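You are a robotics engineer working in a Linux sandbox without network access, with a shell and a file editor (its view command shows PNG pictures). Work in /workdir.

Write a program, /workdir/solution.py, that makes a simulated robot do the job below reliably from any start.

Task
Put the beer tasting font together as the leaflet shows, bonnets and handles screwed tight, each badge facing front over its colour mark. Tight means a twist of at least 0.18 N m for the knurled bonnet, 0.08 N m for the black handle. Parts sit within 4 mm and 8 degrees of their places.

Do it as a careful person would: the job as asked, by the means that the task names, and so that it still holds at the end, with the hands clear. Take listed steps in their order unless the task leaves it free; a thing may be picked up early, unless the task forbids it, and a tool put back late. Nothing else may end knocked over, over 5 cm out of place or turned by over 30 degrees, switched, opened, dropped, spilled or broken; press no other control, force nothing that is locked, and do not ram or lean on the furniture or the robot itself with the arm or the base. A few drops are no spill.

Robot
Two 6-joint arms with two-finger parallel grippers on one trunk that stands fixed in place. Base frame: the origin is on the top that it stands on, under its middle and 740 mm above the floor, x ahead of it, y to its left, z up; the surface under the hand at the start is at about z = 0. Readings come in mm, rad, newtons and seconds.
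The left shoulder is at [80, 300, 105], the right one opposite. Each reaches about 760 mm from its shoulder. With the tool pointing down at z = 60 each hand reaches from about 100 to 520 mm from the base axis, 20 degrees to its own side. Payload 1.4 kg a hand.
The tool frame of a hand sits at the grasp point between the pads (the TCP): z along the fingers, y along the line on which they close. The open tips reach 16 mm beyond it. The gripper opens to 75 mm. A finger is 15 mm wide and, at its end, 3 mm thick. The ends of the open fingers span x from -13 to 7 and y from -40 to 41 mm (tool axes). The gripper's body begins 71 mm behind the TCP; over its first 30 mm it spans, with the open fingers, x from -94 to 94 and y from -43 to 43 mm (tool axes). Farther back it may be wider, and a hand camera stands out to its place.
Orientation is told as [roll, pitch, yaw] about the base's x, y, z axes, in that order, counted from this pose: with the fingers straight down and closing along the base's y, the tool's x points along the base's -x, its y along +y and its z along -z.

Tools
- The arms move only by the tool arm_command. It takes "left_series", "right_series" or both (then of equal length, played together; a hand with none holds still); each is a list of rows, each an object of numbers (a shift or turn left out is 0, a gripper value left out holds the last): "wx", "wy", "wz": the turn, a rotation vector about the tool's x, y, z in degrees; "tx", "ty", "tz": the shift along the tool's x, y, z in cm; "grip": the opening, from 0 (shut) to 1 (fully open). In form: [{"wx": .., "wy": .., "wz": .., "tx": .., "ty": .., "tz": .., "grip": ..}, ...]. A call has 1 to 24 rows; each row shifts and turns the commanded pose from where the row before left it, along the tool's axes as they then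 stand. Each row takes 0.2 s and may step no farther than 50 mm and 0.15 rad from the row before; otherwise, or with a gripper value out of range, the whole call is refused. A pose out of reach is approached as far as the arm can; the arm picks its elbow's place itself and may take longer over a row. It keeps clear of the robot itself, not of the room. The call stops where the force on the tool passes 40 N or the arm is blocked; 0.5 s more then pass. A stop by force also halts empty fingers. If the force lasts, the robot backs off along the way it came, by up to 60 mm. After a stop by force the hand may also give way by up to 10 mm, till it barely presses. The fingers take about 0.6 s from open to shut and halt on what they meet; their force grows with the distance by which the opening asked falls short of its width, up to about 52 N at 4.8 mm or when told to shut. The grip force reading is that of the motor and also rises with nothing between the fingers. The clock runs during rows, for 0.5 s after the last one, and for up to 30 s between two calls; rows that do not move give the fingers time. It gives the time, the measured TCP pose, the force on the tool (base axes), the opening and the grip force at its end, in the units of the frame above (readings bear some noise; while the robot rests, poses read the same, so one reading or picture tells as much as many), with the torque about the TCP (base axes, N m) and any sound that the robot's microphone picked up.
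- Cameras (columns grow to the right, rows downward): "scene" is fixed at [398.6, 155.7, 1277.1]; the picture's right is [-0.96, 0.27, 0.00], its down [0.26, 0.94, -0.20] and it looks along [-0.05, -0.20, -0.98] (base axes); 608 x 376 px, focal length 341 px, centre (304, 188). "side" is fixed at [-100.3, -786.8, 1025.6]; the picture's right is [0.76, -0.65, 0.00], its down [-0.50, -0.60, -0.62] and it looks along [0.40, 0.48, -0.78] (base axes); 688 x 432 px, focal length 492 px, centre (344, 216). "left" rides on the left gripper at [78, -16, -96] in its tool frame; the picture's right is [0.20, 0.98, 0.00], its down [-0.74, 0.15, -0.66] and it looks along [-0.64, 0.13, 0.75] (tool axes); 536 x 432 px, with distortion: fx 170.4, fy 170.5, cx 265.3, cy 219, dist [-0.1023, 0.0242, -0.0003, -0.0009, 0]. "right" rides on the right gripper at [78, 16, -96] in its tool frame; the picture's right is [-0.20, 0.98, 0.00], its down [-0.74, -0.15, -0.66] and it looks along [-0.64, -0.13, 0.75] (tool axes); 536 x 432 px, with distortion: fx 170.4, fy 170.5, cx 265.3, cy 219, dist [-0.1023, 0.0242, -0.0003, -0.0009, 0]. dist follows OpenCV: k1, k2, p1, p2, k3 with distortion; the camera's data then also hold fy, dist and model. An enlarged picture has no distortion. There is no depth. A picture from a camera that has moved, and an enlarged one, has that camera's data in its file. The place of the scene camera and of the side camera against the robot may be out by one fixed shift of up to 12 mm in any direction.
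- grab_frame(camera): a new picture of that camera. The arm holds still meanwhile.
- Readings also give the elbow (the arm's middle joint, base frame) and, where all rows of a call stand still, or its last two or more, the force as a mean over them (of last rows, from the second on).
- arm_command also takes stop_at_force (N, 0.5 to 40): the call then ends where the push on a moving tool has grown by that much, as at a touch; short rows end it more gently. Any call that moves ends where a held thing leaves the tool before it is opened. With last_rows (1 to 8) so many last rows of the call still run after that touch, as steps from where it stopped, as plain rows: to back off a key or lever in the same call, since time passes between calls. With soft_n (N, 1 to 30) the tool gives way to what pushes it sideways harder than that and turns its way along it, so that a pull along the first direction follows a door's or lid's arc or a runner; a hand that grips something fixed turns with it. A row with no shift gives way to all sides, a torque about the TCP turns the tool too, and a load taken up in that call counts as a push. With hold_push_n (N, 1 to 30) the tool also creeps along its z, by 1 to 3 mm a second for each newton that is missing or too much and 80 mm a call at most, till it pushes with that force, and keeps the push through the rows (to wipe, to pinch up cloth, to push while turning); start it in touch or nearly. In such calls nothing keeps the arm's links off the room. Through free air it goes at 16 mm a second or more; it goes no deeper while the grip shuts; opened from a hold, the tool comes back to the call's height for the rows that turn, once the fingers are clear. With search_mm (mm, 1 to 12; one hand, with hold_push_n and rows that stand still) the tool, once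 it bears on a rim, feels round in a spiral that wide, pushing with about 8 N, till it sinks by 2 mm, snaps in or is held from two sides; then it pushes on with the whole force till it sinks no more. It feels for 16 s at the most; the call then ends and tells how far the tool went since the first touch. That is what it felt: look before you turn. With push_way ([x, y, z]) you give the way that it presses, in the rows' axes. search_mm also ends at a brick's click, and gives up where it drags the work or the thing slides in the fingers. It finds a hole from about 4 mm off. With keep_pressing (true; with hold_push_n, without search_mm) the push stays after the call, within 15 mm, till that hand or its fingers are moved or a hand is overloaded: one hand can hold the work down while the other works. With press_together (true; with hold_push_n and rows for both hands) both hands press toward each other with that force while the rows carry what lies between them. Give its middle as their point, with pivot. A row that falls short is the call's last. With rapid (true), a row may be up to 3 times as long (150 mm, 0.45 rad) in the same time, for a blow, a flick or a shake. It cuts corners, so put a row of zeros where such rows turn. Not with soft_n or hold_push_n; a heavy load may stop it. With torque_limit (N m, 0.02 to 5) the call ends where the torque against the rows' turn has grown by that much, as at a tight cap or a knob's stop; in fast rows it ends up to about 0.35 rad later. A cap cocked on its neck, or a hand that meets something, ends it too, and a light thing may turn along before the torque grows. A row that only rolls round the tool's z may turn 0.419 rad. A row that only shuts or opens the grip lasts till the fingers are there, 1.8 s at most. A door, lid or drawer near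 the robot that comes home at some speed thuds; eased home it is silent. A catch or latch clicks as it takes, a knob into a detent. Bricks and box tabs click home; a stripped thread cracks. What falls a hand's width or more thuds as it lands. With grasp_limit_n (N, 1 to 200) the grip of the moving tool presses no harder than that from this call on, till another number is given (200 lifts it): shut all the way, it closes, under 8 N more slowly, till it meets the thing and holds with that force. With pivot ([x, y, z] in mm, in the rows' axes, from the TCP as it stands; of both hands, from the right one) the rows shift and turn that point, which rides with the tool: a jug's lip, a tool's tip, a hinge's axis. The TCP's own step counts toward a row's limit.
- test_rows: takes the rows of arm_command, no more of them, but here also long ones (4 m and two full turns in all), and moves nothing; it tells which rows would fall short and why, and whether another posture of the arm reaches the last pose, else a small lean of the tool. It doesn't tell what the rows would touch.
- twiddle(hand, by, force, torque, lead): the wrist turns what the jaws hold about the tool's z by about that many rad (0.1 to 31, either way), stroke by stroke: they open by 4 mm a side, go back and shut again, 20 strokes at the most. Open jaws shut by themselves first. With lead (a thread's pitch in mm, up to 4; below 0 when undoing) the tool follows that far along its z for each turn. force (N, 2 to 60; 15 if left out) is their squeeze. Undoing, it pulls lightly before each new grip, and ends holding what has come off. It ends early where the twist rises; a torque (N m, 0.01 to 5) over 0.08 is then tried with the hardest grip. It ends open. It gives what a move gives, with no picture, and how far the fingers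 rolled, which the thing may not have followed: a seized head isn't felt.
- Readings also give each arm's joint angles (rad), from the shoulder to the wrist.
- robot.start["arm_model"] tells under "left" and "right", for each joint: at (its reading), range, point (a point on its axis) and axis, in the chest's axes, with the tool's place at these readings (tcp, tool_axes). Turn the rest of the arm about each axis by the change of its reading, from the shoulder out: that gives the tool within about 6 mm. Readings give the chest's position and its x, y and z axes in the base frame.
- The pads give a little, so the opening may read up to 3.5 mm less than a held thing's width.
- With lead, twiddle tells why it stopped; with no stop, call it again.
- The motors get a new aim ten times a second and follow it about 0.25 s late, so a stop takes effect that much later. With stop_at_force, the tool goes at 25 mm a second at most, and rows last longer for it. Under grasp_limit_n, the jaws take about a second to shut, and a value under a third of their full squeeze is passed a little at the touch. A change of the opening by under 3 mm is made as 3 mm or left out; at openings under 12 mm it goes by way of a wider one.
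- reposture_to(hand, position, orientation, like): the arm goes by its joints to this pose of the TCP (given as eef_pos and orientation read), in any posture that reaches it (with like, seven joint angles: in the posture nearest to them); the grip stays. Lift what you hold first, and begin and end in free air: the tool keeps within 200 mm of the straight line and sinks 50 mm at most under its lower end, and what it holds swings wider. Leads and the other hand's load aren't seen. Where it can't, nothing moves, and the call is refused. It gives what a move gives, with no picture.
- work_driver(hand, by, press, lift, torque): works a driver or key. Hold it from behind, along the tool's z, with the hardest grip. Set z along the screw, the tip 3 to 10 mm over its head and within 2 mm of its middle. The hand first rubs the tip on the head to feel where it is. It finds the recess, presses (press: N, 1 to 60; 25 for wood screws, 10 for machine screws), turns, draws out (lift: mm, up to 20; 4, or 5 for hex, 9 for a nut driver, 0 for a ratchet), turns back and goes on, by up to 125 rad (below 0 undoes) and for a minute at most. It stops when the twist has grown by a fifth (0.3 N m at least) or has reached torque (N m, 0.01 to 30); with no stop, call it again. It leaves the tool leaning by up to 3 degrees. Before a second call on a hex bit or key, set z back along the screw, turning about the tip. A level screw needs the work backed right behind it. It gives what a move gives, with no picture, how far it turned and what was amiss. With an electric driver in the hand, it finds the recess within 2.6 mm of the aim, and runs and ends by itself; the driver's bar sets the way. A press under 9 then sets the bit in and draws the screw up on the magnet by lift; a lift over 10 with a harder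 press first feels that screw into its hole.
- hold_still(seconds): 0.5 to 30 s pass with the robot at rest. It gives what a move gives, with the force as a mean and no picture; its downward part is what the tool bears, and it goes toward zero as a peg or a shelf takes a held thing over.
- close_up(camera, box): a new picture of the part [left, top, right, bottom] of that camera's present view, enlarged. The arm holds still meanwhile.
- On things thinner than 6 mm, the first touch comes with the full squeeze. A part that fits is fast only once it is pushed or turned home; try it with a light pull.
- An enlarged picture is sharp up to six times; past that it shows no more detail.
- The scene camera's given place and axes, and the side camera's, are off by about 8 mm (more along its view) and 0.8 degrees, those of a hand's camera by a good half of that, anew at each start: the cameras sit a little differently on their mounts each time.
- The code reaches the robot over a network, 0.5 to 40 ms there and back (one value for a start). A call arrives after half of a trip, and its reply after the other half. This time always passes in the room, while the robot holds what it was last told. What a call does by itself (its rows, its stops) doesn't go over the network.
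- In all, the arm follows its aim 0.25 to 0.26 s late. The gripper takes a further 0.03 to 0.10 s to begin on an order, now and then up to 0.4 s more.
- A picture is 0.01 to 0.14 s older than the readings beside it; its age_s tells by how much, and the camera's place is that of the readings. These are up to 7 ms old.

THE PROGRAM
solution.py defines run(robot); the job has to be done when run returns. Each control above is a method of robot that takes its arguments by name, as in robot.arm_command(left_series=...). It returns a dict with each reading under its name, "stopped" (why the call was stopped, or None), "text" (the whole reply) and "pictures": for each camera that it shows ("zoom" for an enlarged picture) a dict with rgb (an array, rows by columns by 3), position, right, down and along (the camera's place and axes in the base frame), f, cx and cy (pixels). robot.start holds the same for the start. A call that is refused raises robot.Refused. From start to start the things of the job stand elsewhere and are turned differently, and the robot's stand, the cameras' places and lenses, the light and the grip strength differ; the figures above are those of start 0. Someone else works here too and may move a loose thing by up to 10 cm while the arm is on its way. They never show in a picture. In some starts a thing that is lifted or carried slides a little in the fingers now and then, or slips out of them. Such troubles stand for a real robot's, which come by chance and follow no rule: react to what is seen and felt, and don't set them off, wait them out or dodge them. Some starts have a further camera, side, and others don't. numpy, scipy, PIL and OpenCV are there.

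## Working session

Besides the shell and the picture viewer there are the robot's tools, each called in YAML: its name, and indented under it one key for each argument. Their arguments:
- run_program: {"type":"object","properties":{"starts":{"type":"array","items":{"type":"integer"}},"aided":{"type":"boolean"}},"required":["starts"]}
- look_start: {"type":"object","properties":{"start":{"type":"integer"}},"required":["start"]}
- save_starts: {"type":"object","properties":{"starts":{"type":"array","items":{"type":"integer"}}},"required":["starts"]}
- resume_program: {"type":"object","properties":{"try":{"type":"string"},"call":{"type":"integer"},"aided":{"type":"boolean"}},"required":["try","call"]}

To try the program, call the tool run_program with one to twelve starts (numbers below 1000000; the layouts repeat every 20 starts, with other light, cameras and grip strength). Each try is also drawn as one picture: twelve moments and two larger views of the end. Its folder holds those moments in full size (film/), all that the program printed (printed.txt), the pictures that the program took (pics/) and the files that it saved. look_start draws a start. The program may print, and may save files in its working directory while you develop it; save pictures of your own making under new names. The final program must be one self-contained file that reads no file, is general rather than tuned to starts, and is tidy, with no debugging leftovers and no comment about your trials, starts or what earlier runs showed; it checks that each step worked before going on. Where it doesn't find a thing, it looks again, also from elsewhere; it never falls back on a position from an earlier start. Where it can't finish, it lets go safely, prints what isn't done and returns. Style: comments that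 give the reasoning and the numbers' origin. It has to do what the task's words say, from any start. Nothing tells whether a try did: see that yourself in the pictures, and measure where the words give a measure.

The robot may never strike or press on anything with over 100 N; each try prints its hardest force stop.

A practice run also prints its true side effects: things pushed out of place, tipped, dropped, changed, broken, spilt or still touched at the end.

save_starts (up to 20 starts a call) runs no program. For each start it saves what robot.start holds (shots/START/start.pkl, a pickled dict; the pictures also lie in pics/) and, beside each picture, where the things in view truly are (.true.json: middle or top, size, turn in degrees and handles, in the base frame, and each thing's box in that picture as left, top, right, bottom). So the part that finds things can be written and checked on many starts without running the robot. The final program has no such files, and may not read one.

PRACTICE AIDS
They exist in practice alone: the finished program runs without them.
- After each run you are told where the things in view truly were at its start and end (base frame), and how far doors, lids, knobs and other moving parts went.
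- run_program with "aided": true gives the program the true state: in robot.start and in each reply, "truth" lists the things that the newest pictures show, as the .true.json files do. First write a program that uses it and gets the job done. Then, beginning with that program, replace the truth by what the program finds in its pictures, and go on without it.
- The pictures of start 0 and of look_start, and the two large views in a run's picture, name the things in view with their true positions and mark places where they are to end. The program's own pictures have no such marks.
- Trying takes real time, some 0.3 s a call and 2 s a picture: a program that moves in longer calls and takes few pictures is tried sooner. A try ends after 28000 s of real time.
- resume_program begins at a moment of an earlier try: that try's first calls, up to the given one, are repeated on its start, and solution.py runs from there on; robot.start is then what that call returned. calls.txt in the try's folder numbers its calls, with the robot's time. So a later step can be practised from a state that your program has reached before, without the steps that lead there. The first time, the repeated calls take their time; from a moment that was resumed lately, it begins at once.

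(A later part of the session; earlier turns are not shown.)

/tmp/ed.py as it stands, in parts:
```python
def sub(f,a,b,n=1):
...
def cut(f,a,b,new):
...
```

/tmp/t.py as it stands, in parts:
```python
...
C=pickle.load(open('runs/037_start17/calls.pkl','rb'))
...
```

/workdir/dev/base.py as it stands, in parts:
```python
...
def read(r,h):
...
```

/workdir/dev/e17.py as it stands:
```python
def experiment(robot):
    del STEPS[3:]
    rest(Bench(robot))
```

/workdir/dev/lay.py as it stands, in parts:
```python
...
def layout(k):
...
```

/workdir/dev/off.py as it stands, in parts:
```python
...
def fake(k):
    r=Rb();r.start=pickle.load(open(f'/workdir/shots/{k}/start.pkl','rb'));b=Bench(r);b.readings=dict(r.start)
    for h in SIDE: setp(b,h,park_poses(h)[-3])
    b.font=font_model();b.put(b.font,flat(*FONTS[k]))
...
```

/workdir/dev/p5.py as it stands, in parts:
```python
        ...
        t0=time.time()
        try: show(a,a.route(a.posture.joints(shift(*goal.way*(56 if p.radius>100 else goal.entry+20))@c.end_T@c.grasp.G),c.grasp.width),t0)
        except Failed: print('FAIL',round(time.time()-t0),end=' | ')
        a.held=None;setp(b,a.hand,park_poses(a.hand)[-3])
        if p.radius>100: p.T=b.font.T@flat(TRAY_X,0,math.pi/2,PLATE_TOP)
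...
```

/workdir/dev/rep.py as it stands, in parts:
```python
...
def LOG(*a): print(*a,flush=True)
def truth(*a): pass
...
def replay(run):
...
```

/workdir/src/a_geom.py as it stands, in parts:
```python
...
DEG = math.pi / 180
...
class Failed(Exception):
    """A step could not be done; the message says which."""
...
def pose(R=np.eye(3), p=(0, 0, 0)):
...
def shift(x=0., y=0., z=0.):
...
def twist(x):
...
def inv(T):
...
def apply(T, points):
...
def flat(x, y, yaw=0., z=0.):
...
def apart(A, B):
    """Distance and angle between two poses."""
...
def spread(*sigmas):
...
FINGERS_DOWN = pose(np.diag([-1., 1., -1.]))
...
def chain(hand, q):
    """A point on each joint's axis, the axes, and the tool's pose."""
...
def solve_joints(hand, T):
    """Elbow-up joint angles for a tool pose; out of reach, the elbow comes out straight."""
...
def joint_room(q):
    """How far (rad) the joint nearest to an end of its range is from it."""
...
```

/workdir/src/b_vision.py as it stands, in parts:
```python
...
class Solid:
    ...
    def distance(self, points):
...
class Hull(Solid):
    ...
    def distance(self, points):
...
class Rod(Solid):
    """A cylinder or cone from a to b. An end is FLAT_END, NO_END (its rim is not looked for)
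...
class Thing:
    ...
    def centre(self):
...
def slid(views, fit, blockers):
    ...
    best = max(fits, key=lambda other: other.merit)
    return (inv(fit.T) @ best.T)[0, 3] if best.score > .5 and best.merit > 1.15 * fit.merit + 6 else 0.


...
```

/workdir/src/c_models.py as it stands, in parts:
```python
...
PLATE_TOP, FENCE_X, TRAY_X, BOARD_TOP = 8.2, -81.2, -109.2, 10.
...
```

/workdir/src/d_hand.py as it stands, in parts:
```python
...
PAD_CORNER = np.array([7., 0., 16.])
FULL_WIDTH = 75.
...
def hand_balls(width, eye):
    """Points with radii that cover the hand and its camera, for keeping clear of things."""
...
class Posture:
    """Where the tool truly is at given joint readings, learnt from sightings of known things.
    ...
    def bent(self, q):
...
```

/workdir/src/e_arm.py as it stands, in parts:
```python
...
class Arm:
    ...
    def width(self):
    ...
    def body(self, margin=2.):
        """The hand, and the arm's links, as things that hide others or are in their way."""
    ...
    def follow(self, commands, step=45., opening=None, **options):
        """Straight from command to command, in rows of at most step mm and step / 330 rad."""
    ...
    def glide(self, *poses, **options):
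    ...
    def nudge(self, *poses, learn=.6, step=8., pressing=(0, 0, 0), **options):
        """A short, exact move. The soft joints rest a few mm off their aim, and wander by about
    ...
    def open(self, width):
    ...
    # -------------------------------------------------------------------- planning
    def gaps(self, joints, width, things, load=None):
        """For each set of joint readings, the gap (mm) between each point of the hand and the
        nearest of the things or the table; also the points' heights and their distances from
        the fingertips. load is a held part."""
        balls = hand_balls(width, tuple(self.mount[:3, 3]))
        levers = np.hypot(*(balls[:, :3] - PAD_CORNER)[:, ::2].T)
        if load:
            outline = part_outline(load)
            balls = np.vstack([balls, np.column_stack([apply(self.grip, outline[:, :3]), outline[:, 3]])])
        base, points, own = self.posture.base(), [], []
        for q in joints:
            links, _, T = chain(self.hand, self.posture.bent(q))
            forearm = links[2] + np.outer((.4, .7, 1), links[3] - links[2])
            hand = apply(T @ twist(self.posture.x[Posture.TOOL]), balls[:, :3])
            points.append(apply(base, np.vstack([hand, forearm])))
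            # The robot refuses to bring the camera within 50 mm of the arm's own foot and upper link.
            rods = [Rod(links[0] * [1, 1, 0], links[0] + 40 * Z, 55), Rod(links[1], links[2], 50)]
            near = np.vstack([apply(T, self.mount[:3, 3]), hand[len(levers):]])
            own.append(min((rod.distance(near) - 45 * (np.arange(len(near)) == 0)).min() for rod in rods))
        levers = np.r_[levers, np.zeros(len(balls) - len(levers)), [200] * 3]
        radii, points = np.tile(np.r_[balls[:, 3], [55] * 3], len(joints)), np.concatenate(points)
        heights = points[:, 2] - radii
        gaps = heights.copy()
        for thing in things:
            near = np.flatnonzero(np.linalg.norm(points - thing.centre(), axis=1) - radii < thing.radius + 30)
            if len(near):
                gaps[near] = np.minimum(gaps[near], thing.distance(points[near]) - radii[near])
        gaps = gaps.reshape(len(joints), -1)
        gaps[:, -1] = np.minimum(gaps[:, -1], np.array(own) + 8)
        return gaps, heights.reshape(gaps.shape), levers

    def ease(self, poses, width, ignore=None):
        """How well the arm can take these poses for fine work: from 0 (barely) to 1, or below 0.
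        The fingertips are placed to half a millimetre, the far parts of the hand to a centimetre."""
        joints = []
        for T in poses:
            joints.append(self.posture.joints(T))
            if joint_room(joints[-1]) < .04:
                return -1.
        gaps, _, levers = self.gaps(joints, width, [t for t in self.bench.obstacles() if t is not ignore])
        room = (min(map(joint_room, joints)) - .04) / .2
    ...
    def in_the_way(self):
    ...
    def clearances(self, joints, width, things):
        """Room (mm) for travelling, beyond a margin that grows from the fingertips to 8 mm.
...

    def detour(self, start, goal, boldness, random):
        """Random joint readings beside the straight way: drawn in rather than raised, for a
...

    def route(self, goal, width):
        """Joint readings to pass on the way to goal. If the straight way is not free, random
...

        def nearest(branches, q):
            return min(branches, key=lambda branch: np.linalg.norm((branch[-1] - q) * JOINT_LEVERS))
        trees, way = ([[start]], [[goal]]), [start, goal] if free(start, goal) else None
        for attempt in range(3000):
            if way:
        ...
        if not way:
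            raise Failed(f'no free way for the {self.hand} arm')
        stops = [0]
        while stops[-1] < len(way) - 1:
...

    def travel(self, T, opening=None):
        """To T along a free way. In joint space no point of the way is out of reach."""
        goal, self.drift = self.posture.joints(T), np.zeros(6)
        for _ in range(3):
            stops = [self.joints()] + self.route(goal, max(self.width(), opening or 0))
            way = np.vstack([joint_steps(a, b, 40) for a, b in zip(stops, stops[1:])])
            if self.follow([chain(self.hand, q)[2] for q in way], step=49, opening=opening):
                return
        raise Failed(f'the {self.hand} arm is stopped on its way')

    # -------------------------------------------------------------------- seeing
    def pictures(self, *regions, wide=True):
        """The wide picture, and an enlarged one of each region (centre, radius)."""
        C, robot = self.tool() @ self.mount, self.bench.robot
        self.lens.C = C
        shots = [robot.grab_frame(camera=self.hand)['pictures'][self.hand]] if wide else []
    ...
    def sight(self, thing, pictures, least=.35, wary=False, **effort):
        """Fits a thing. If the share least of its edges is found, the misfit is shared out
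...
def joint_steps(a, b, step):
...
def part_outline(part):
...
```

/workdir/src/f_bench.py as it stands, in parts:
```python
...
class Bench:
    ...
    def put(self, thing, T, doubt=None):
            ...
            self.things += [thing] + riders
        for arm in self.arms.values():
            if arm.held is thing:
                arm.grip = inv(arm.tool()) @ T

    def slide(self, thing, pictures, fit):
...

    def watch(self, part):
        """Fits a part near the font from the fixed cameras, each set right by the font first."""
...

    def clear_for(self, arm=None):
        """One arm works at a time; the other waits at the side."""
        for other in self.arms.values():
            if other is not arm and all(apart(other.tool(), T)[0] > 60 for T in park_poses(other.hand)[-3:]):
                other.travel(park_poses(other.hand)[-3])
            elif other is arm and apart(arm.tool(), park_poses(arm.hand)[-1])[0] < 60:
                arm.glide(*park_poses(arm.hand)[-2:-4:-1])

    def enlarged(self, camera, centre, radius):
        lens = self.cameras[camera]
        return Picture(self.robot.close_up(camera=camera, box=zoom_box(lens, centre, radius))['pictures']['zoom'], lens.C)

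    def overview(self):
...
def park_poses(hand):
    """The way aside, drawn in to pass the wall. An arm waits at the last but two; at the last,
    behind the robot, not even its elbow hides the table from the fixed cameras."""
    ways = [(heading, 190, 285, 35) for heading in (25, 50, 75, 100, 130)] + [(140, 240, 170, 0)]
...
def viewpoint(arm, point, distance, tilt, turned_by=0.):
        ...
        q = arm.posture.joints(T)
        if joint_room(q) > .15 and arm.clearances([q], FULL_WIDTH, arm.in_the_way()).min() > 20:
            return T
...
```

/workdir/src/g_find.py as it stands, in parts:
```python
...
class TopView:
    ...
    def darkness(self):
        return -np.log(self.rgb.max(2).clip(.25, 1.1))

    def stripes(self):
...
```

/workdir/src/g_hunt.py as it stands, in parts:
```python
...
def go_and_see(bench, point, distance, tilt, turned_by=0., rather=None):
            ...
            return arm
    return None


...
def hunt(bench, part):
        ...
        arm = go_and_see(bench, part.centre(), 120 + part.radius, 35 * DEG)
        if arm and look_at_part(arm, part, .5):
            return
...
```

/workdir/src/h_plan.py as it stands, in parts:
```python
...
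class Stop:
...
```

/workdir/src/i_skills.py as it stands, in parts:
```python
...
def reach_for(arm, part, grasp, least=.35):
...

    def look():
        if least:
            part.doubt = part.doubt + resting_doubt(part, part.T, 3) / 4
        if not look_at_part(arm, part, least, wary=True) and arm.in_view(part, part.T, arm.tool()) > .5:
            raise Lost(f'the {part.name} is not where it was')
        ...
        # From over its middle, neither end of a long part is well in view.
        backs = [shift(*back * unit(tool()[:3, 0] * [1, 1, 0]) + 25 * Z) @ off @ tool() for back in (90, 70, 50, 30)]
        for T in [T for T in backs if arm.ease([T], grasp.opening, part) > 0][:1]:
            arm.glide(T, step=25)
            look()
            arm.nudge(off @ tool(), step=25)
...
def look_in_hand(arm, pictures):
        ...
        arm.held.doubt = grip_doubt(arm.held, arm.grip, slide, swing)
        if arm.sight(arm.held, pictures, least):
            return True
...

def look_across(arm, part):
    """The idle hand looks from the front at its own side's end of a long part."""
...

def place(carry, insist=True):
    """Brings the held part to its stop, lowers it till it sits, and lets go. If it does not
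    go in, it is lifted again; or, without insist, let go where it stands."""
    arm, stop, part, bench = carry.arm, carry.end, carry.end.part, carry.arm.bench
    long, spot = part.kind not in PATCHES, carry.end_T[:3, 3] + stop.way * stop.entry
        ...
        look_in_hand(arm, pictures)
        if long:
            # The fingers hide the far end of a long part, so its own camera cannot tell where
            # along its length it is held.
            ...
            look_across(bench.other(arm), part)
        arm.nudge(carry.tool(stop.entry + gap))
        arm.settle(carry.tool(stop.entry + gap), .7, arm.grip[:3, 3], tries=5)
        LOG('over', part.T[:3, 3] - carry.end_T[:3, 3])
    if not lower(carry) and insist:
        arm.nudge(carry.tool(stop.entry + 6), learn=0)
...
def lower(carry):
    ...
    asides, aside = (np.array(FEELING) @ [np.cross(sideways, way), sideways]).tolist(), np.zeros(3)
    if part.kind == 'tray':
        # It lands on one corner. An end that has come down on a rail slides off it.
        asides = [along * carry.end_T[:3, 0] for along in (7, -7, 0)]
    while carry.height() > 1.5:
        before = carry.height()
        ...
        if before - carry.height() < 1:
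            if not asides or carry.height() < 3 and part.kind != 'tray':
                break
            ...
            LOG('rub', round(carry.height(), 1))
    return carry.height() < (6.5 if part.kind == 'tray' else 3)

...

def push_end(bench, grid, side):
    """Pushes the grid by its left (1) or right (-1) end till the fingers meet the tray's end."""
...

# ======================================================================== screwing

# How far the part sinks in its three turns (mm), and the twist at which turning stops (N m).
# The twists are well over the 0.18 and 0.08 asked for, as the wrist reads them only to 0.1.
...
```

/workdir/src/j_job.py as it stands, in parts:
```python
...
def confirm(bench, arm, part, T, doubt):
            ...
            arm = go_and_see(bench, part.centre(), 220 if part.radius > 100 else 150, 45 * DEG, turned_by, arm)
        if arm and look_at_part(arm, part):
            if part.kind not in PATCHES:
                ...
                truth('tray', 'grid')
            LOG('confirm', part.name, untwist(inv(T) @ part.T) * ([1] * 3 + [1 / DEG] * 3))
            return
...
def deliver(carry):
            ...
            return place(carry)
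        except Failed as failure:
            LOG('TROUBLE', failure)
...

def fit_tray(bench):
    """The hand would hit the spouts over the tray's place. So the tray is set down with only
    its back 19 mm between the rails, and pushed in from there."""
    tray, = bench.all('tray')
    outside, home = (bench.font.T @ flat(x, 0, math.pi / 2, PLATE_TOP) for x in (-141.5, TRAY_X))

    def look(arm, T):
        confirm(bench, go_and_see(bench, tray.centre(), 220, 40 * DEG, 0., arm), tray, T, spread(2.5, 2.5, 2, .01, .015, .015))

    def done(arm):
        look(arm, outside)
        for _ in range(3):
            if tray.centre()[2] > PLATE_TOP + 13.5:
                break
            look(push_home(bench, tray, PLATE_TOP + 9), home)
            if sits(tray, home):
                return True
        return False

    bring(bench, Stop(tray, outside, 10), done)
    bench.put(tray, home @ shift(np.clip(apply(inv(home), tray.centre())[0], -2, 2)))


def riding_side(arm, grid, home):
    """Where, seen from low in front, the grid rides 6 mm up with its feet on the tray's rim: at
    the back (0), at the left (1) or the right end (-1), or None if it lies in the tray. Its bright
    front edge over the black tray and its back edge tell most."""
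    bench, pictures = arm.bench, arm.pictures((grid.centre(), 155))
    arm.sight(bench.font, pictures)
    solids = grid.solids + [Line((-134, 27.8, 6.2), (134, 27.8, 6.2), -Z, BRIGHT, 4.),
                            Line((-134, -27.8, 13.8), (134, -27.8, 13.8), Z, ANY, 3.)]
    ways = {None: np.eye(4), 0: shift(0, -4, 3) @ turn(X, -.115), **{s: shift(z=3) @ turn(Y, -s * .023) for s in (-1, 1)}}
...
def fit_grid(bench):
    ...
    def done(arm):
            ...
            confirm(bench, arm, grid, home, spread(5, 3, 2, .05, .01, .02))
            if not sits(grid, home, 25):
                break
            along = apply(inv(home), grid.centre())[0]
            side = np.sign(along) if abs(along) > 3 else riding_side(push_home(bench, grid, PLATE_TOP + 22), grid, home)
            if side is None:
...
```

```bash
cd /workdir; cat >> /tmp/t.py <<'E'
r=C[435][3];T=pose(Rotation.from_euler('xyz',r['left_orientation']).as_matrix(),r['left_eef_pos'])@FINGERS_DOWN
rows=C[436][2]['left_series']+C[437][2]['left_series'];print(len(rows));out=''
for k,row in enumerate(rows):
    T=T@twist([row['tx']*10,row['ty']*10,row['tz']*10,row['wx']*DEG,row['wy']*DEG,row['wz']*DEG]);q=solve_joints('left',T)
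    if k>26: out+=f" {T[:3,3].round()}{a.clearances([q],0,a.in_the_way())[0,0]:.0f}"
print(out)
for t in a.in_the_way():
    c=a.clearances([q],0,[t])[0,0]
    if c<0: print(t.name,c)
print(a.clearances([q],75,a.in_the_way()),a.clearances([q],0,[]))
E
python /tmp/t.py | tail -8 | cut -c1-700; grep "^\[43[4-9]\] poke" runs/037_start17/log.txt
```

```text
14 [341. -88. 116.] -13.0
15 [ 315. -112.  108.] 6.0
16 [ 287. -134.  100.] -8.0
17 [ 256. -155.   92.] -38.0
41
 [469. 213. 185.]149 [468. 182. 178.]91 [465. 150. 171.]70 [459. 118. 164.]48 [451.  87. 157.]23 [439.  55. 150.]5 [425.  25. 142.]-5 [409.  -5. 135.]-18 [390. -34. 127.]-23 [368. -62. 119.]-15 [344. -87. 111.]-13 [ 318. -112.  103.]1 [ 290. -134.   95.]-6 [ 260. -154.   87.]-35
arm -34.98473922150045
[[-34.98 -16.38]] [[ 51.62 -16.38]]
[434] poke left 1.0 (np.float64(0.0), np.float64(0.8203047484373349), 0)
```

```bash
cd /workdir; cat > /tmp/e.py <<'E'
exec(open('/workdir/dev/ed.py').read())
cut('e_arm.py','    def gaps(self','    def detour(self','''    def gaps(self, joints, width, things, load=None):
        """Gaps (mm) by obstacle, by set of joint readings and by point of the hand. The obstacles
        are the table, the arm itself and the things; load is a held part. Also returns each
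        point's distance from the fingertips."""
        balls = hand_balls(width, tuple(self.mount[:3, 3]))
        levers = np.hypot(*(balls[:, :3] - PAD_CORNER)[:, ::2].T)
        if load:
            outline = part_outline(load)
            balls = np.vstack([balls, np.column_stack([apply(self.grip, outline[:, :3]), outline[:, 3]])])
        base, points, own = self.posture.base(), [], []
        for q in joints:
            links, _, T = chain(self.hand, self.posture.bent(q))
            forearm = links[2] + np.outer((.4, .7, 1), links[3] - links[2])
            hand = apply(T @ twist(self.posture.x[Posture.TOOL]), balls[:, :3])
            points.append(apply(base, np.vstack([hand, forearm])))
            # The robot refuses to bring the camera within 45 mm of the arm's own foot and upper link.
            rods = [Rod(links[0] * [1, 1, 0], links[0] + 40 * Z, 47), Rod(links[1], links[2], 42)]
            near = np.vstack([apply(T, self.mount[:3, 3]), hand[len(levers):]])
            own.append(min((rod.distance(near) - 45 * (np.arange(len(near)) == 0)).min() for rod in rods))
        levers = np.r_[levers, np.zeros(len(balls) - len(levers)), [200] * 3]
        radii, points = np.tile(np.r_[balls[:, 3], [55] * 3], len(joints)), np.concatenate(points)
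        gaps = np.full((len(things) + 2, len(points)), 99.)
        gaps[0], gaps[1] = points[:, 2] - radii, np.repeat(own, len(levers))
        for row, thing in zip(gaps[2:], things):
            near = np.flatnonzero(np.linalg.norm(points - thing.centre(), axis=1) - radii < thing.radius + 35)
            if len(near):
                row[near] = thing.distance(points[near]) - radii[near]
        return gaps.reshape(len(gaps), len(joints), -1), levers

    def ease(self, poses, width, ignore=None):
        """How well the arm can take these poses for fine work: from 0 (barely) to 1, or below 0.
        The fingertips are placed to half a millimetre, the far parts of the hand to a centimetre."""
        joints = []
        for T in poses:
            joints.append(self.posture.joints(T))
            if joint_room(joints[-1]) < .04:
                return -1.
        gaps, levers = self.gaps(joints, width, [t for t in self.bench.obstacles() if t is not ignore])
        room = (min(map(joint_room, joints)) - .04) / .2
        return min(room, (gaps / (.5 + np.minimum(.1 * levers, 12))).min() - .4, 1.)

    def in_the_way(self):
        return [t for t in self.bench.obstacles() if t is not self.held] + self.bench.other(self).body(margin=35)

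    def clearances(self, joints, width, things):
        """Room (mm) for travelling, by set of joint readings and by obstacle, beyond a margin
        that grows from the fingertips to 8 mm. Unknown loose parts are up to 76 mm high, so the
        table counts as 60 mm higher; the rest is in the room that a route keeps."""
        gaps, levers = self.gaps(joints, width, things, self.held)
        gaps[0] -= 60
        return (gaps - np.minimum(.15 * levers, 8)).min(2).T

''')
cut('e_arm.py','    def route(self','        def nearest(','''    def route(self, goal, width, spare):
        """Joint readings to pass on the way to goal with so many mm to spare, or None. If the
        straight way is not free, random branches grow from both ends till two meet, and the
        detour is then cut and pulled short."""
        start, random, things = self.joints(), np.random.default_rng(0), self.in_the_way()
        ends = self.clearances([start, goal], width, things)
        # The way may come as near to a thing as its ends do, but only near those ends.
        slack, most = np.full(ends.shape[1], 1.), np.full(ends.shape[1], spare)
        slack[0], most[1] = 8, 2

        def free(a, b):
            way = joint_steps(a, b, 20)[::-1]
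            from_ends = np.abs(way[:, None] - [start, goal]).max(2, keepdims=True)
            needed = np.minimum((ends - slack + 2.5 * spare * from_ends).min(1), most)
            return all((self.clearances(way[k::5], width, things) > needed[k::5]).all() for k in range(min(5, len(way))))

''')
sub('e_arm.py',"for attempt in range(3000):","for attempt in range(1000):")
sub('e_arm.py',"""            raise Failed(f'no free way for the {self.hand} arm')
        stops = [0]""","""            return None
        stops = [0]""")
cut('e_arm.py','    def travel(self','    # -------------------------------------------------------------------- seeing','''    def travel(self, T, opening=None):
        """To T along a free way. In joint space no point of the way is out of reach. The arm
        trails its aim by a row or so, and would cut corners without a pause at each."""
        goal, self.drift = self.posture.joints(T), np.zeros(6)
        for _ in range(3):
            routes = (self.route(goal, max(self.width(), opening or 0), spare) for spare in (20, 10, 4))
            stops = next(filter(None, routes), None)
            if stops is None:
                raise Failed(f'there is no free way for the {self.hand} arm')
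            way = np.vstack([[a, *joint_steps(a, b, 40)] for a, b in zip([self.joints()] + stops, stops)])
            if self.follow([chain(self.hand, q)[2] for q in way[1:]], step=49, opening=opening):
                return
        raise Failed(f'the {self.hand} arm is stopped on its way')

''')
sub('e_arm.py',"stops = [self.joints()] + self.route","stops = [self.joints()] + self.route") if 0 else None
# parking
cut('f_bench.py',"    def watch(self, part):","    def enlarged",'''    def clear_for(self, arm=None):
        """One arm works at a time; the other waits behind the robot."""
        for other in sorted(self.arms.values(), key=lambda other: other is arm):
            *_, beside, behind, parked = park_poses(other.hand)
            away = apart(other.tool(), parked)[0] < 60
            if other is arm and away:
                other.glide(behind, beside)
            elif other is not arm and not away:
                other.travel(beside)
                other.glide(behind, parked)

''')
sub('f_bench.py',"""        for arm in self.arms.values():
            if apart(arm.tool(), park_poses(arm.hand)[-1])[0] > 60:
                arm.glide(*park_poses(arm.hand)[-2:])
""","")
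sub('f_bench.py',"""An arm waits at the last but two; at the last,
    behind the robot, not even its elbow hides the table from the fixed cameras.""","""At its end, behind the robot, not even the
    elbow hides the table from the fixed cameras or is in the other arm's way.""")
sub('f_bench.py',".min() > 20:",".min() > 20:")
sub('f_bench.py',"arm.clearances([q], FULL_WIDTH, arm.in_the_way()).min() > 20","np.delete(arm.clearances([q], FULL_WIDTH, arm.in_the_way()), 1).min() > 20 and arm.ease([T], FULL_WIDTH) > .3")
sub('b_vision.py',"if best.score > .5 and best.merit","if best.score > max(.5, fit.score - .05) and best.merit")
# tray feature
sub('g_find.py',"""        return -np.log(self.rgb.max(2).clip(.25, 1.1))
""","""        \"\"\"The tray's glossy floor can be as light as the table, so gaps of its width are filled.\"\"\"
        dark = -np.log(self.rgb.max(2).clip(.25, 1.1))
        return (dark + cv2.morphologyEx(dark, cv2.MORPH_CLOSE, cv2.getStructuringElement(cv2.MORPH_ELLIPSE, (23, 23)))) / 2
""")
# skills
cut('i_skills.py',"def look_across(","def place(","")
cut('i_skills.py',"        if long:\n            # The fingers hide","        arm.nudge(carry.tool(stop.entry + gap))","")
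sub('i_skills.py',"arm, stop, part, bench = carry.arm, carry.end, carry.end.part, carry.arm.bench","arm, stop, part = carry.arm, carry.end, carry.end.part")
sub('i_skills.py',"    if not lower(carry) and insist:","    if not lower(carry) and insist and not long:")
sub('i_skills.py',"""    if part.kind == 'tray':
        # It lands on one corner. An end that has come down on a rail slides off it.
        asides = [along * carry.end_T[:3, 0] for along in (7, -7, 0)]
""","")
sub('i_skills.py',"if not asides or carry.height() < 3 and part.kind != 'tray':","if not asides or carry.height() < 3 or part.kind not in PATCHES:")
sub('i_skills.py',"return carry.height() < (6.5 if part.kind == 'tray' else 3)","return carry.height() < 3")
sub('i_skills.py',"        if arm.sight(arm.held, pictures, least):","        if arm.sight(arm.held, pictures, least if arm.held.kind in PATCHES else .55):")
sub('i_skills.py',"    def look():\n","    def look(wary=False):\n")
sub('i_skills.py',"look_at_part(arm, part, least, wary=True)","look_at_part(arm, part, least, wary)")
sub('i_skills.py',"for back in (90, 70, 50, 30)]","for back in (90, 70, 50, 30, 0)]")
sub('i_skills.py',"            arm.glide(T, step=25)\n            look()","            arm.glide(T, step=25)\n            look(wary=True)")
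cut('i_skills.py',"def push_end(","\n\n# ======================================================================== screwing",'''def push_end(bench, part, side):
    """Pushes the tray or the grid by its left (1) or right (-1) end to the middle; if that end
    rides on a rail or on the tray's rim, it drops in."""
    tray, = bench.all('tray')
    x, y, _ = apply(inv(bench.font.T), part.centre())
    # The shut fingertips are 7 mm thick. At the grid's height they also meet the tray's end.
    out, flush = side * y + 138.5, 138.5 + (part is not tray) * side * apply(inv(bench.font.T), tray.centre())[1]
    way = (max(out, flush) + 7, 0), (flush, 3 - (part is tray)), (flush, 3 - (part is tray)), (flush + 8, 0)
    poke(bench, part, [((x - 12, side * y, PLATE_TOP + 17), (0, -side * beyond, 0)) for y, beyond in way])
''')
sub('g_hunt.py',"look_at_part(arm, part, .5):","look_at_part(arm, part, .5, wary=True):")
# job
cut('j_job.py',"        if arm and look_at_part(arm, part):","            LOG('confirm'","""        if arm and look_at_part(arm, part, wary=True):
            part.kind in PATCHES or truth('tray', 'grid')
""")
cut('j_job.py',"def fit_tray(","def riding_side",'''def fit_tray(bench):
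    """The hand would hit the spouts over the tray's place. So the tray is set down with only
    its back 12 mm between the rails, and pushed in from there. The rails leave 2 mm at each end."""
    tray, = bench.all('tray')
    outside, home = (bench.font.T @ flat(x, 0, math.pi / 2, PLATE_TOP) for x in (-148, TRAY_X))

    def done(arm):
        expected = outside
        for _ in range(8):
            arm = go_and_see(bench, apply(expected, tray.middle), 220, 40 * DEG, 0., arm)
            confirm(bench, arm, tray, expected, spread(3, 2.5, 2, .015, .015, .02))
            offs = apply(inv(home) @ tray.T, [(-134, 0, 0), (134, 0, 0)]) - [(-134, 0, 0), (134, 0, 0)]
            along, (right, left) = offs[:, 0].mean(), np.linalg.norm(offs[:, 1:], axis=1)
            LOG('tray', round(along, 1), round(right, 1), round(left, 1))
            if max(left, right) < 3 and abs(along) < 2.5:
                return True
            if max(left, right) > 65 or abs(along) > 60:
                break
            # Where one end stays out though it was pushed home, that end rides on its rail.
            if abs(along) > 2 or expected is home:
                push_end(bench, tray, np.sign(along + (left - right) / 3 * (expected is home)))
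                expected = home @ shift(y=offs[:, 1].mean())
            else:
                arm, expected = push_home(bench, tray, PLATE_TOP + 9), home
        return False

    bring(bench, Stop(tray, outside, 10), done)
    bench.put(tray, home @ shift(np.clip(apply(inv(home), tray.centre())[0], -2, 2)))


''')
sub('j_job.py',"if not sits(grid, home, 25):","if not sits(grid, home, 60):")
sub('j_job.py',"side = np.sign(along) if abs(along) > 3 else","side = np.sign(along) if abs(along) > 3.5 else")
E
python /tmp/e.py; ./mk dev/e17.py; sed -i 's/a.route(a.posture.joints(shift(\*goal.way\*(56 if p.radius>100 else goal.entry+20))@c.end_T@c.grasp.G),c.grasp.width)/a.route(a.posture.joints(shift(*goal.way*(56 if p.radius>100 else goal.entry+20))@c.end_T@c.grasp.G),c.grasp.width,20)/; s/except Failed/except TypeError/; s/-141.5/-148/' dev/p5.py; sed -i 's/park_poses(h)\[-3\]/park_poses(h)[-1]/; s/park_poses(a.hand)\[-3\]/park_poses(a.hand)[-1]/' dev/off.py dev/p5.py
cat > dev/p7.py <<'E'
exec(open('/workdir/dev/rep.py').read())
for k in map(int,sys.argv[1:]):
    if not os.path.exists(f'runs/037_start{k}'): continue
    b=replay(f'037_start{k}');t=time.time();print(k,end='');survey(b);L=layout(k)
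    print('',[np.round(np.subtract(b.all(n)[0].T[:2,3],[x for x in L if x['name'].endswith(n)][0]['centre'][:2])).tolist() if b.all(n)[0].T is not None else None for n in ('tray','grid')],round(time.time()-t))
E
./par dev/p7.py;  ./par dev/p5.py | cut -c1-110 | sed -n '1~2p'
```

```text
4 #1fon.74/347^27 #2fon.77/386^34 #3lea.59/105^167 #4lea.52/92^21 #5par.88/380^1 #6han.82/313^1 #7tra.90/109^1 #8gri.84/247^4 [[-22.0, -5.0], [-17.0, -8.0]] 30
5 #1fon.79/363^3 #2fon.79/401^14 #3lea.58/92^126 #4lea.52/83^110 #5par.87/413^1 #6han.72/212^9 #7tra.92/204^3 #8gri.88/267^0 [[6.0, 19.0], [11.0, 16.0]] 30
6 #1fon.76/328^19 #2fon.77/388^22 #3lea.52/93^92 #4lea.42/65^83 #5par.85/316^0 #6han.73/192^1 #7tra.93/153^2 #8gri.87/248^3 [[9.0, -11.0], [3.0, -13.0]] 29
7 #1fon.68/311^13 #2fon.82/456^3 #3lea.63/94^119 #4lea.48/86^65 #5par.90/467^1 #6han.80/264^3 #7tra.92/202^2 #8gri.86/252^3 [[8.0, 4.0], [12.0, 4.0]] 30
8 #1fon.73/358^19 #2fon.76/257^10 #3lea.46/76^30 #4lea.56/56^12 #5par.79/206^1 #6han.65/215^5 #7tra.64/94^3 #8gri.84/231^2 [[-8.0, 6.0], [3.0, 8.0]] 30
9 #1fon.64/288^3 #2fon.82/423^3 #3lea.66/113^24 #4lea.49/99^47 #5par.90/485^2 #6han.86/267^2 #7tra.81/170^2 #8gri.90/269^8 [[7.0, 1.0], [-4.0, 2.0]] 29
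10 #1fon.75/376^35 #2fon.80/401^12 #3lea.62/110^69 #4lea.68/100^67 #5par.79/269^4 #6han.64/187^3 #7tra.81/147^5 #8gri.90/254^3 [[-9.0, -11.0], [-5.0, -11.0]] 30
13 #1fon.88/416^5 #2fon.75/330^15 #3lea.59/106^40 #4lea.56/81^71 #5par.94/247^0 #6han.82/284^5 #7tra.91/100^3 #8gri.87/248^2 [[-4.0, -0.0], [-14.0, -3.0]] 29
14 #1fon.66/286^25 #2fon.81/405^9 #3lea.57/92^134 #4lea.45/87^62 #5par.85/398^1 #6han.81/226^1 #7tra.71/135^2 #8gri.87/256^6 [[5.0, 7.0], [9.0, 10.0]] 29
15 #1fon.78/362^5 #2fon.89/180^9 #3lea.53/83^16 #4lea.52/69^28 #5par.91/482^2 #6han.88/297^2 #7tra.74/170^3 #8gri.93/273^4 [[10.0, -10.0], [2.0, -11.0]] 30
17 #1fon.79/376^14 #2fon.79/409^16 #3lea.64/102^30 #4lea.63/92^12 #5par.86/380^2 #6han.69/226^3 #7tra.83/108^2 #8gri.91/263^3 [[-2.0, 7.0], [-2.0, 6.0]] 30
18 #1fon.82/362^7 #2fon.87/334^17 #3lea.52/59^118 #4lea.28/52^81 #5par.82/391^3 #6han.86/273^2 #7tra.89/190^4 #8gri.96/279^6 [[-11.0, 9.0], [-9.0, 6.0]] 31
0 l3 n32/21 z167 3.0s | r4 n40/27 z194 2.2s | l2 n14/11 z285 0.2s | r2 n22/19 z357 0.2s | 
2 l3 n27/19 z170 2.6s | r4 n43/36 z252 4.2s | r3 n25/11 z317 0.6s | r3 n22/17 z359 0.4s | 
4 l2 n28/23 z150 0.6s | r5 n39/28 z286 5.2s | r4 n22/12 z278 0.4s | r3 n20/17 z328 0.7s | 
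6 l4 n31/23 z301 5.9s | r5 n40/29 z356 4.1s | l2 n16/14 z284 0.2s | r2 n22/17 z328 0.3s | 
8 l3 n31/20 z227 1.7s | r4 n36/26 z347 6.7s | r3 n12/9 z284 0.5s | r2 n22/18 z348 0.2s | 
10 l4 n31/19 z165 2.4s | r3 n35/29 z286 5.3s | l2 n15/13 z283 0.2s | r2 n23/19 z329 0.4s | 
12 l3 n26/18 z151 0.7s | r3 n36/26 z273 4.5s | r3 n13/8 z315 0.4s | r2 n21/16 z328 0.4s | 
14 l3 n30/18 z152 0.7s | r4 n35/28 z352 4.0s | l2 n16/13 z290 0.2s | r2 n21/16 z328 0.3s | 
16 l4 n32/18 z199 2.1s | r3 n29/22 z270 3.7s | r3 n14/9 z280 0.4s | l2 n18/12 z328 0.3s | 
18 FAIL 11 | FAIL 14 | l2 n18/18 z287 0.2s | r2 n27/18 z328 0.4s | 
```

```bash
cd /workdir && ls && wc -l src/* && ls runs 2>/dev/null | tail -5; cat mk; cat dev/e17.py
```

```text
__pycache__
dev
lg
mk
par
pics
runs
shots
solution.py
src
start0
v
vf
   181 src/a_geom.py
   457 src/b_vision.py
    88 src/c_models.py
   140 src/d_hand.py
   336 src/e_arm.py
   139 src/f_bench.py
   167 src/g_find.py
   236 src/g_hunt.py
   109 src/h_plan.py
   254 src/i_skills.py
   266 src/j_job.py
  2373 total
037_start5
037_start6
037_start7
037_start8
037_start9
#!/bin/sh
cd /workdir; cat src/*.py dev/harness.py "$@" > solution.py; python -m py_compile solution.py
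def experiment(robot):
    del STEPS[3:]
    rest(Bench(robot))
```

```bash
cd /workdir && cat src/j_job.py
```

```text
# ======================================================================== the job

# For each kind: the height of its foot when the job is done, when it is let go, and when it
# first meets something on the way down (mm over the table), measured on the assembled font.
HEIGHTS = {'pin': (172, 172, 198), 'washer': (198, 202, 238), 'bonnet': (191, 195, 238),
           'handle': (224.5, 227.5, 238), 'badge': (199, 199, 215)}


def relays(bench, part):
    """Stops at which a part may be put down to be gripped anew."""
    stops = [Stop(part, T, 16) for T in stored_places(bench, part.kind)]
    front, spots = apply(bench.font.T, (-240, -30, 0)), []
    others = [thing for thing in bench.obstacles() if thing is not part]
    for spot in sorted(np.c_[lattice((120, 30), (420, 30)) + (290, -50), np.full(9 * 29, 15)], key=lambda p: math.dist(p, front)):
        if (len(spots) < 4 and all(math.dist(spot, other) > 110 for other in spots)
                and all(thing.distance(spot[None])[0] > part.radius + 15 for thing in others)):
            spots.append(spot)
    return stops + [Stop(part, T, 4) for spot in spots for T in resting_poses(bench, part, spot, 8)
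                    if not (part.kind == 'pin' and T[2, 2] > .9)]


def next_carry(bench, goal):
    """The carry to the goal, or else the first of two or three that lead there."""
    part, grasps = goal.part, list_grasps(goal.part.kind)
    start = Stop(part, part.T, 16)
    direct = best_carry(bench, grasps, start, goal)
    if direct:
        return direct
    stops = relays(bench, part)
    firsts = [carry for carry in (best_carry(bench, grasps, start, stop) for stop in stops) if carry]
    lasts = {stop: best_carry(bench, grasps, stop, goal) for stop in stops}
    twos = [carry for carry in firsts if lasts[carry.end]]
    if twos:
        return max(twos, key=lambda carry: min(carry.merit, lasts[carry.end].merit))
    for carry in sorted(firsts, key=lambda carry: -carry.merit):
        if any(lasts[stop] and best_carry(bench, grasps, carry.end, stop) for stop in stops):
            return carry
    raise Failed(f'no arm can bring the {part.name} to its place')


def confirm(bench, arm, part, T, doubt):
    """Looks whether a part is near T, from where the arm is and then from two other sides."""
    for turned_by in (None, -.5, .5):
        bench.put(part, T, doubt)
        if turned_by is not None:
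            arm = go_and_see(bench, part.centre(), 220 if part.radius > 100 else 150, 45 * DEG, turned_by, arm)
        if arm and look_at_part(arm, part, wary=True):
            part.kind in PATCHES or truth('tray', 'grid')
            LOG('confirm', part.name, untwist(inv(T) @ part.T) * ([1] * 3 + [1 / DEG] * 3))
            return
    raise Lost(f'the {part.name} is not where it was put')


def sits(part, T, within=3.):
    """Whether the part is so near T; 4 mm are allowed."""
    middle = np.linalg.norm(part.centre() - apply(T, part.middle))
    return middle < within and min(apart(part.T, T @ S)[1] for S in symmetries(part.kind)) < 10 * DEG


def deliver(carry):
    """Picks the part up and places it. If it will not go in, it is put back where it was."""
    pick(carry)
    for _ in range(3):
        try:
            return place(carry)
        except Failed as failure:
            LOG('TROUBLE', failure)
            if not carry.arm.held:
                raise
    place(Carry(carry.arm, carry.grasp, carry.start, carry.start), insist=False)
    raise Lost(f'the {carry.start.part.name} does not go in')


def bring(bench, goal, done):
    """Carries a part to the goal, come what may, till done(arm) says that it sits there."""
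    part, trouble = goal.part, 'it does not sit right'
    for _ in range(12):
        if part not in bench.things:
            hunt(bench, part)
            LOG('found', part.name, part.centre(), part.T[:3, 2])
        carry = next_carry(bench, goal)
        LOG('carry', part.name, carry.arm.hand, 'final' if carry.end is goal else carry.end.T[:3, 3], round(carry.ease, 2), untwist(carry.grasp.G).round(1))
        try:
            deliver(carry)
            if carry.end is not goal:
                confirm(bench, carry.arm, part, carry.end_T, resting_doubt(part, carry.end_T, 4))
            elif done(carry.arm):
                return
        except Failed as failure:
            trouble = failure
            LOG('TROUBLE', failure)
            if carry.arm.held:
                raise
            if isinstance(failure, Lost):
                bench.forget(part)
    raise Failed(f'the {part.name} is not in its place: {trouble}')


def fit_tray(bench):
    """The hand would hit the spouts over the tray's place. So the tray is set down with only
    its back 12 mm between the rails, and pushed in from there. The rails leave 2 mm at each end."""
    tray, = bench.all('tray')
    outside, home = (bench.font.T @ flat(x, 0, math.pi / 2, PLATE_TOP) for x in (-148, TRAY_X))

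    def done(arm):
        expected = outside
        for _ in range(8):
            arm = go_and_see(bench, apply(expected, tray.middle), 220, 40 * DEG, 0., arm)
            confirm(bench, arm, tray, expected, spread(3, 2.5, 2, .015, .015, .02))
            offs = apply(inv(home) @ tray.T, [(-134, 0, 0), (134, 0, 0)]) - [(-134, 0, 0), (134, 0, 0)]
            along, (right, left) = offs[:, 0].mean(), np.linalg.norm(offs[:, 1:], axis=1)
            LOG('tray', round(along, 1), round(right, 1), round(left, 1))
            if max(left, right) < 3 and abs(along) < 2.5:
                return True
            if max(left, right) > 65 or abs(along) > 60:
                break
            # Where one end stays out though it was pushed home, that end rides on its rail.
            if abs(along) > 2 or expected is home:
                push_end(bench, tray, np.sign(along + (left - right) / 3 * (expected is home)))
                expected = home @ shift(y=offs[:, 1].mean())
            else:
                arm, expected = push_home(bench, tray, PLATE_TOP + 9), home
        return False

    bring(bench, Stop(tray, outside, 10), done)
    bench.put(tray, home @ shift(np.clip(apply(inv(home), tray.centre())[0], -2, 2)))


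def riding_side(arm, grid, home):
    """Where, seen from low in front, the grid rides 6 mm up with its feet on the tray's rim: at
    the back (0), at the left (1) or the right end (-1), or None if it lies in the tray. Its bright
    front edge over the black tray and its back edge tell most."""
    bench, pictures = arm.bench, arm.pictures((grid.centre(), 155))
    arm.sight(bench.font, pictures)
    solids = grid.solids + [Line((-134, 27.8, 6.2), (134, 27.8, 6.2), -Z, BRIGHT, 4.),
                            Line((-134, -27.8, 13.8), (134, -27.8, 13.8), Z, ANY, 3.)]
    ways = {None: np.eye(4), 0: shift(0, -4, 3) @ turn(X, -.115), **{s: shift(z=3) @ turn(Y, -s * .023) for s in (-1, 1)}}
    fits = {side: search([(p, solids) for p in pictures], home @ S, spread(1.5, 1.5, .4, .004, .001, .008), bench.blockers(grid))
            for side, S in ways.items()}
    side = max(fits, key=lambda side: fits[side].score)
    bench.note(arm.hand, grid, pictures, fits[side])
    LOG('riding', side, np.array([f.score for f in fits.values()]), untwist(inv(home) @ fits[side].T))
    truth('tray', 'grid')
    bench.put(grid, fits[side].T)
    return side


def fit_grid(bench):
    """To pass under the spouts, the grid is held leaning by 45 degrees. Its front edge is set on
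    the tray's rim; let go, it tips down, and its chamfered feet centre it. The rim then lies in
    the notch between edge and feet, which takes it from 4.5 mm in front to 2 mm behind."""
    tray, grid = bench.all('tray') + bench.all('grid')
    hinge = shift(TRAY_X - 27.8, apply(inv(bench.font.T), tray.centre())[1], PLATE_TOP + 22.2)
    leaning, home = (bench.font.T @ shift(x) @ hinge @ turn(Y, -lean) @ flat(27.8, 0, math.pi / 2, -6.2)
                     for x, lean in ((-1.5, 45 * DEG), (0, 0)))

    def done(arm):
        for _ in range(7):
            arm = go_and_see(bench, apply(home, grid.middle), 220, 40 * DEG, 0., arm)
            confirm(bench, arm, grid, home, spread(5, 3, 2, .05, .01, .02))
            if not sits(grid, home, 60):
                break
            along = apply(inv(home), grid.centre())[0]
            side = np.sign(along) if abs(along) > 3.5 else riding_side(push_home(bench, grid, PLATE_TOP + 22), grid, home)
            if side is None:
                return True
            if side:
                push_end(bench, grid, side)
            else:
                drag_forward(bench, grid)
        return False

    bring(bench, Stop(grid, leaning, 10, leaning[:3, 2]), done)


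def fit_three(bench, kind):
    """Puts a part of this kind on each tap, or each badge in its socket; the easiest first."""
    final, let_go_at, met_at = HEIGHTS[kind]
    while any(part not in bench.fitted for part in bench.all(kind)):
        taken = [y for part, y in bench.fitted.items() if part.kind == kind]
        goals = {Stop(part, bench.font.T @ shift(TAP_X * (kind != 'badge'), y, let_go_at), met_at - let_go_at): y
                 for part in bench.all(kind) if part not in bench.fitted
                 for y, colour in zip((TAP_PITCH, 0, -TAP_PITCH), bench.marks) if y not in taken and part.colour in (None, colour)}
        goal = first_goal(bench, goals)
        part, seat = goal.part, shift(z=final - let_go_at) @ goal.T
        rests = goal.T if kind in THREADS else seat

        def done(arm):
            confirm(bench, arm, part, rests, spread(.8, .8, 2.5, .02, .02, .02))
            if not sits(part, rests):
                return False
            bench.put(part, rests)
            if kind in THREADS:
                screw(bench, part, seat)
            return True

        bring(bench, goal, done)
        bench.fitted[part] = goals[goal]
        checkpoint(bench)


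def first_goal(bench, goals):
    """Of the goals (with their y) on the leftmost place that can be served without regripping,
    the one whose part is the easiest to bring."""
    def merit(goal):
        part = goal.part
        carry = part in bench.things and best_carry(bench, list_grasps(part.kind), Stop(part, part.T, 16), goal)
        return carry.merit if carry else 0.

    for y in sorted(set(goals.values()), reverse=True):
        merits = {goal: merit(goal) for goal in goals if goals[goal] == y}
        if max(merits.values()) > 0:
            return max(merits, key=merits.get)
    return max(goals, key=goals.get)


def set_down(arm):
    """Lowers what the hand holds onto the table in front of the arm, and lets go."""
    part = arm.held
    if part:
        for stop in relays(arm.bench, part):
            for T in (stop.T @ S @ inv(arm.grip) for S in symmetries(part.kind)):
                if arm.held and arm.ease([T, shift(z=30) @ T], arm.held_width, part) > 0:
                    arm.travel(shift(z=30) @ T)
                    arm.glide(T, step=5)
                    let_go(arm, part, min(arm.held_width + 20, FULL_WIDTH))


def get_ready(bench):
    survey(bench)
    bench.marks = read_marks(bench)
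    for thing in bench.boards + bench.all('tray') + bench.all('grid'):
        if thing not in bench.things:
            seek(bench, thing)
    check_boards(bench)
    LOG(bench.marks, 'font', bench.font.T[:2, 3])


STEPS = [('finding the parts', get_ready), ('the tray', fit_tray), ('the grid', fit_grid)]
STEPS += [(f'the {kind}s', functools.partial(fit_three, kind=kind)) for kind in HEIGHTS]


def run(robot):
    rest(Bench(robot))


def rest(bench):
    robot = bench.robot
    steps = STEPS[getattr(bench, 'stage', 0):]
    try:
        while steps:
            steps[0][1](bench)
            steps.pop(0)
            bench.stage = len(STEPS) - len(steps); checkpoint(bench)
        print('The font is put together.')
    except Failed as failure:
        LOG(traceback.format_exc()); checkpoint(bench)
        print(f'Stopped, as {failure}. Not done:', ', '.join(name for name, _ in steps))
    try:
        for arm in bench.arms.values():
            set_down(arm)
        bench.clear_for()
    except Failed as failure:
        print(f'The hands are not parked, as {failure}.')
```

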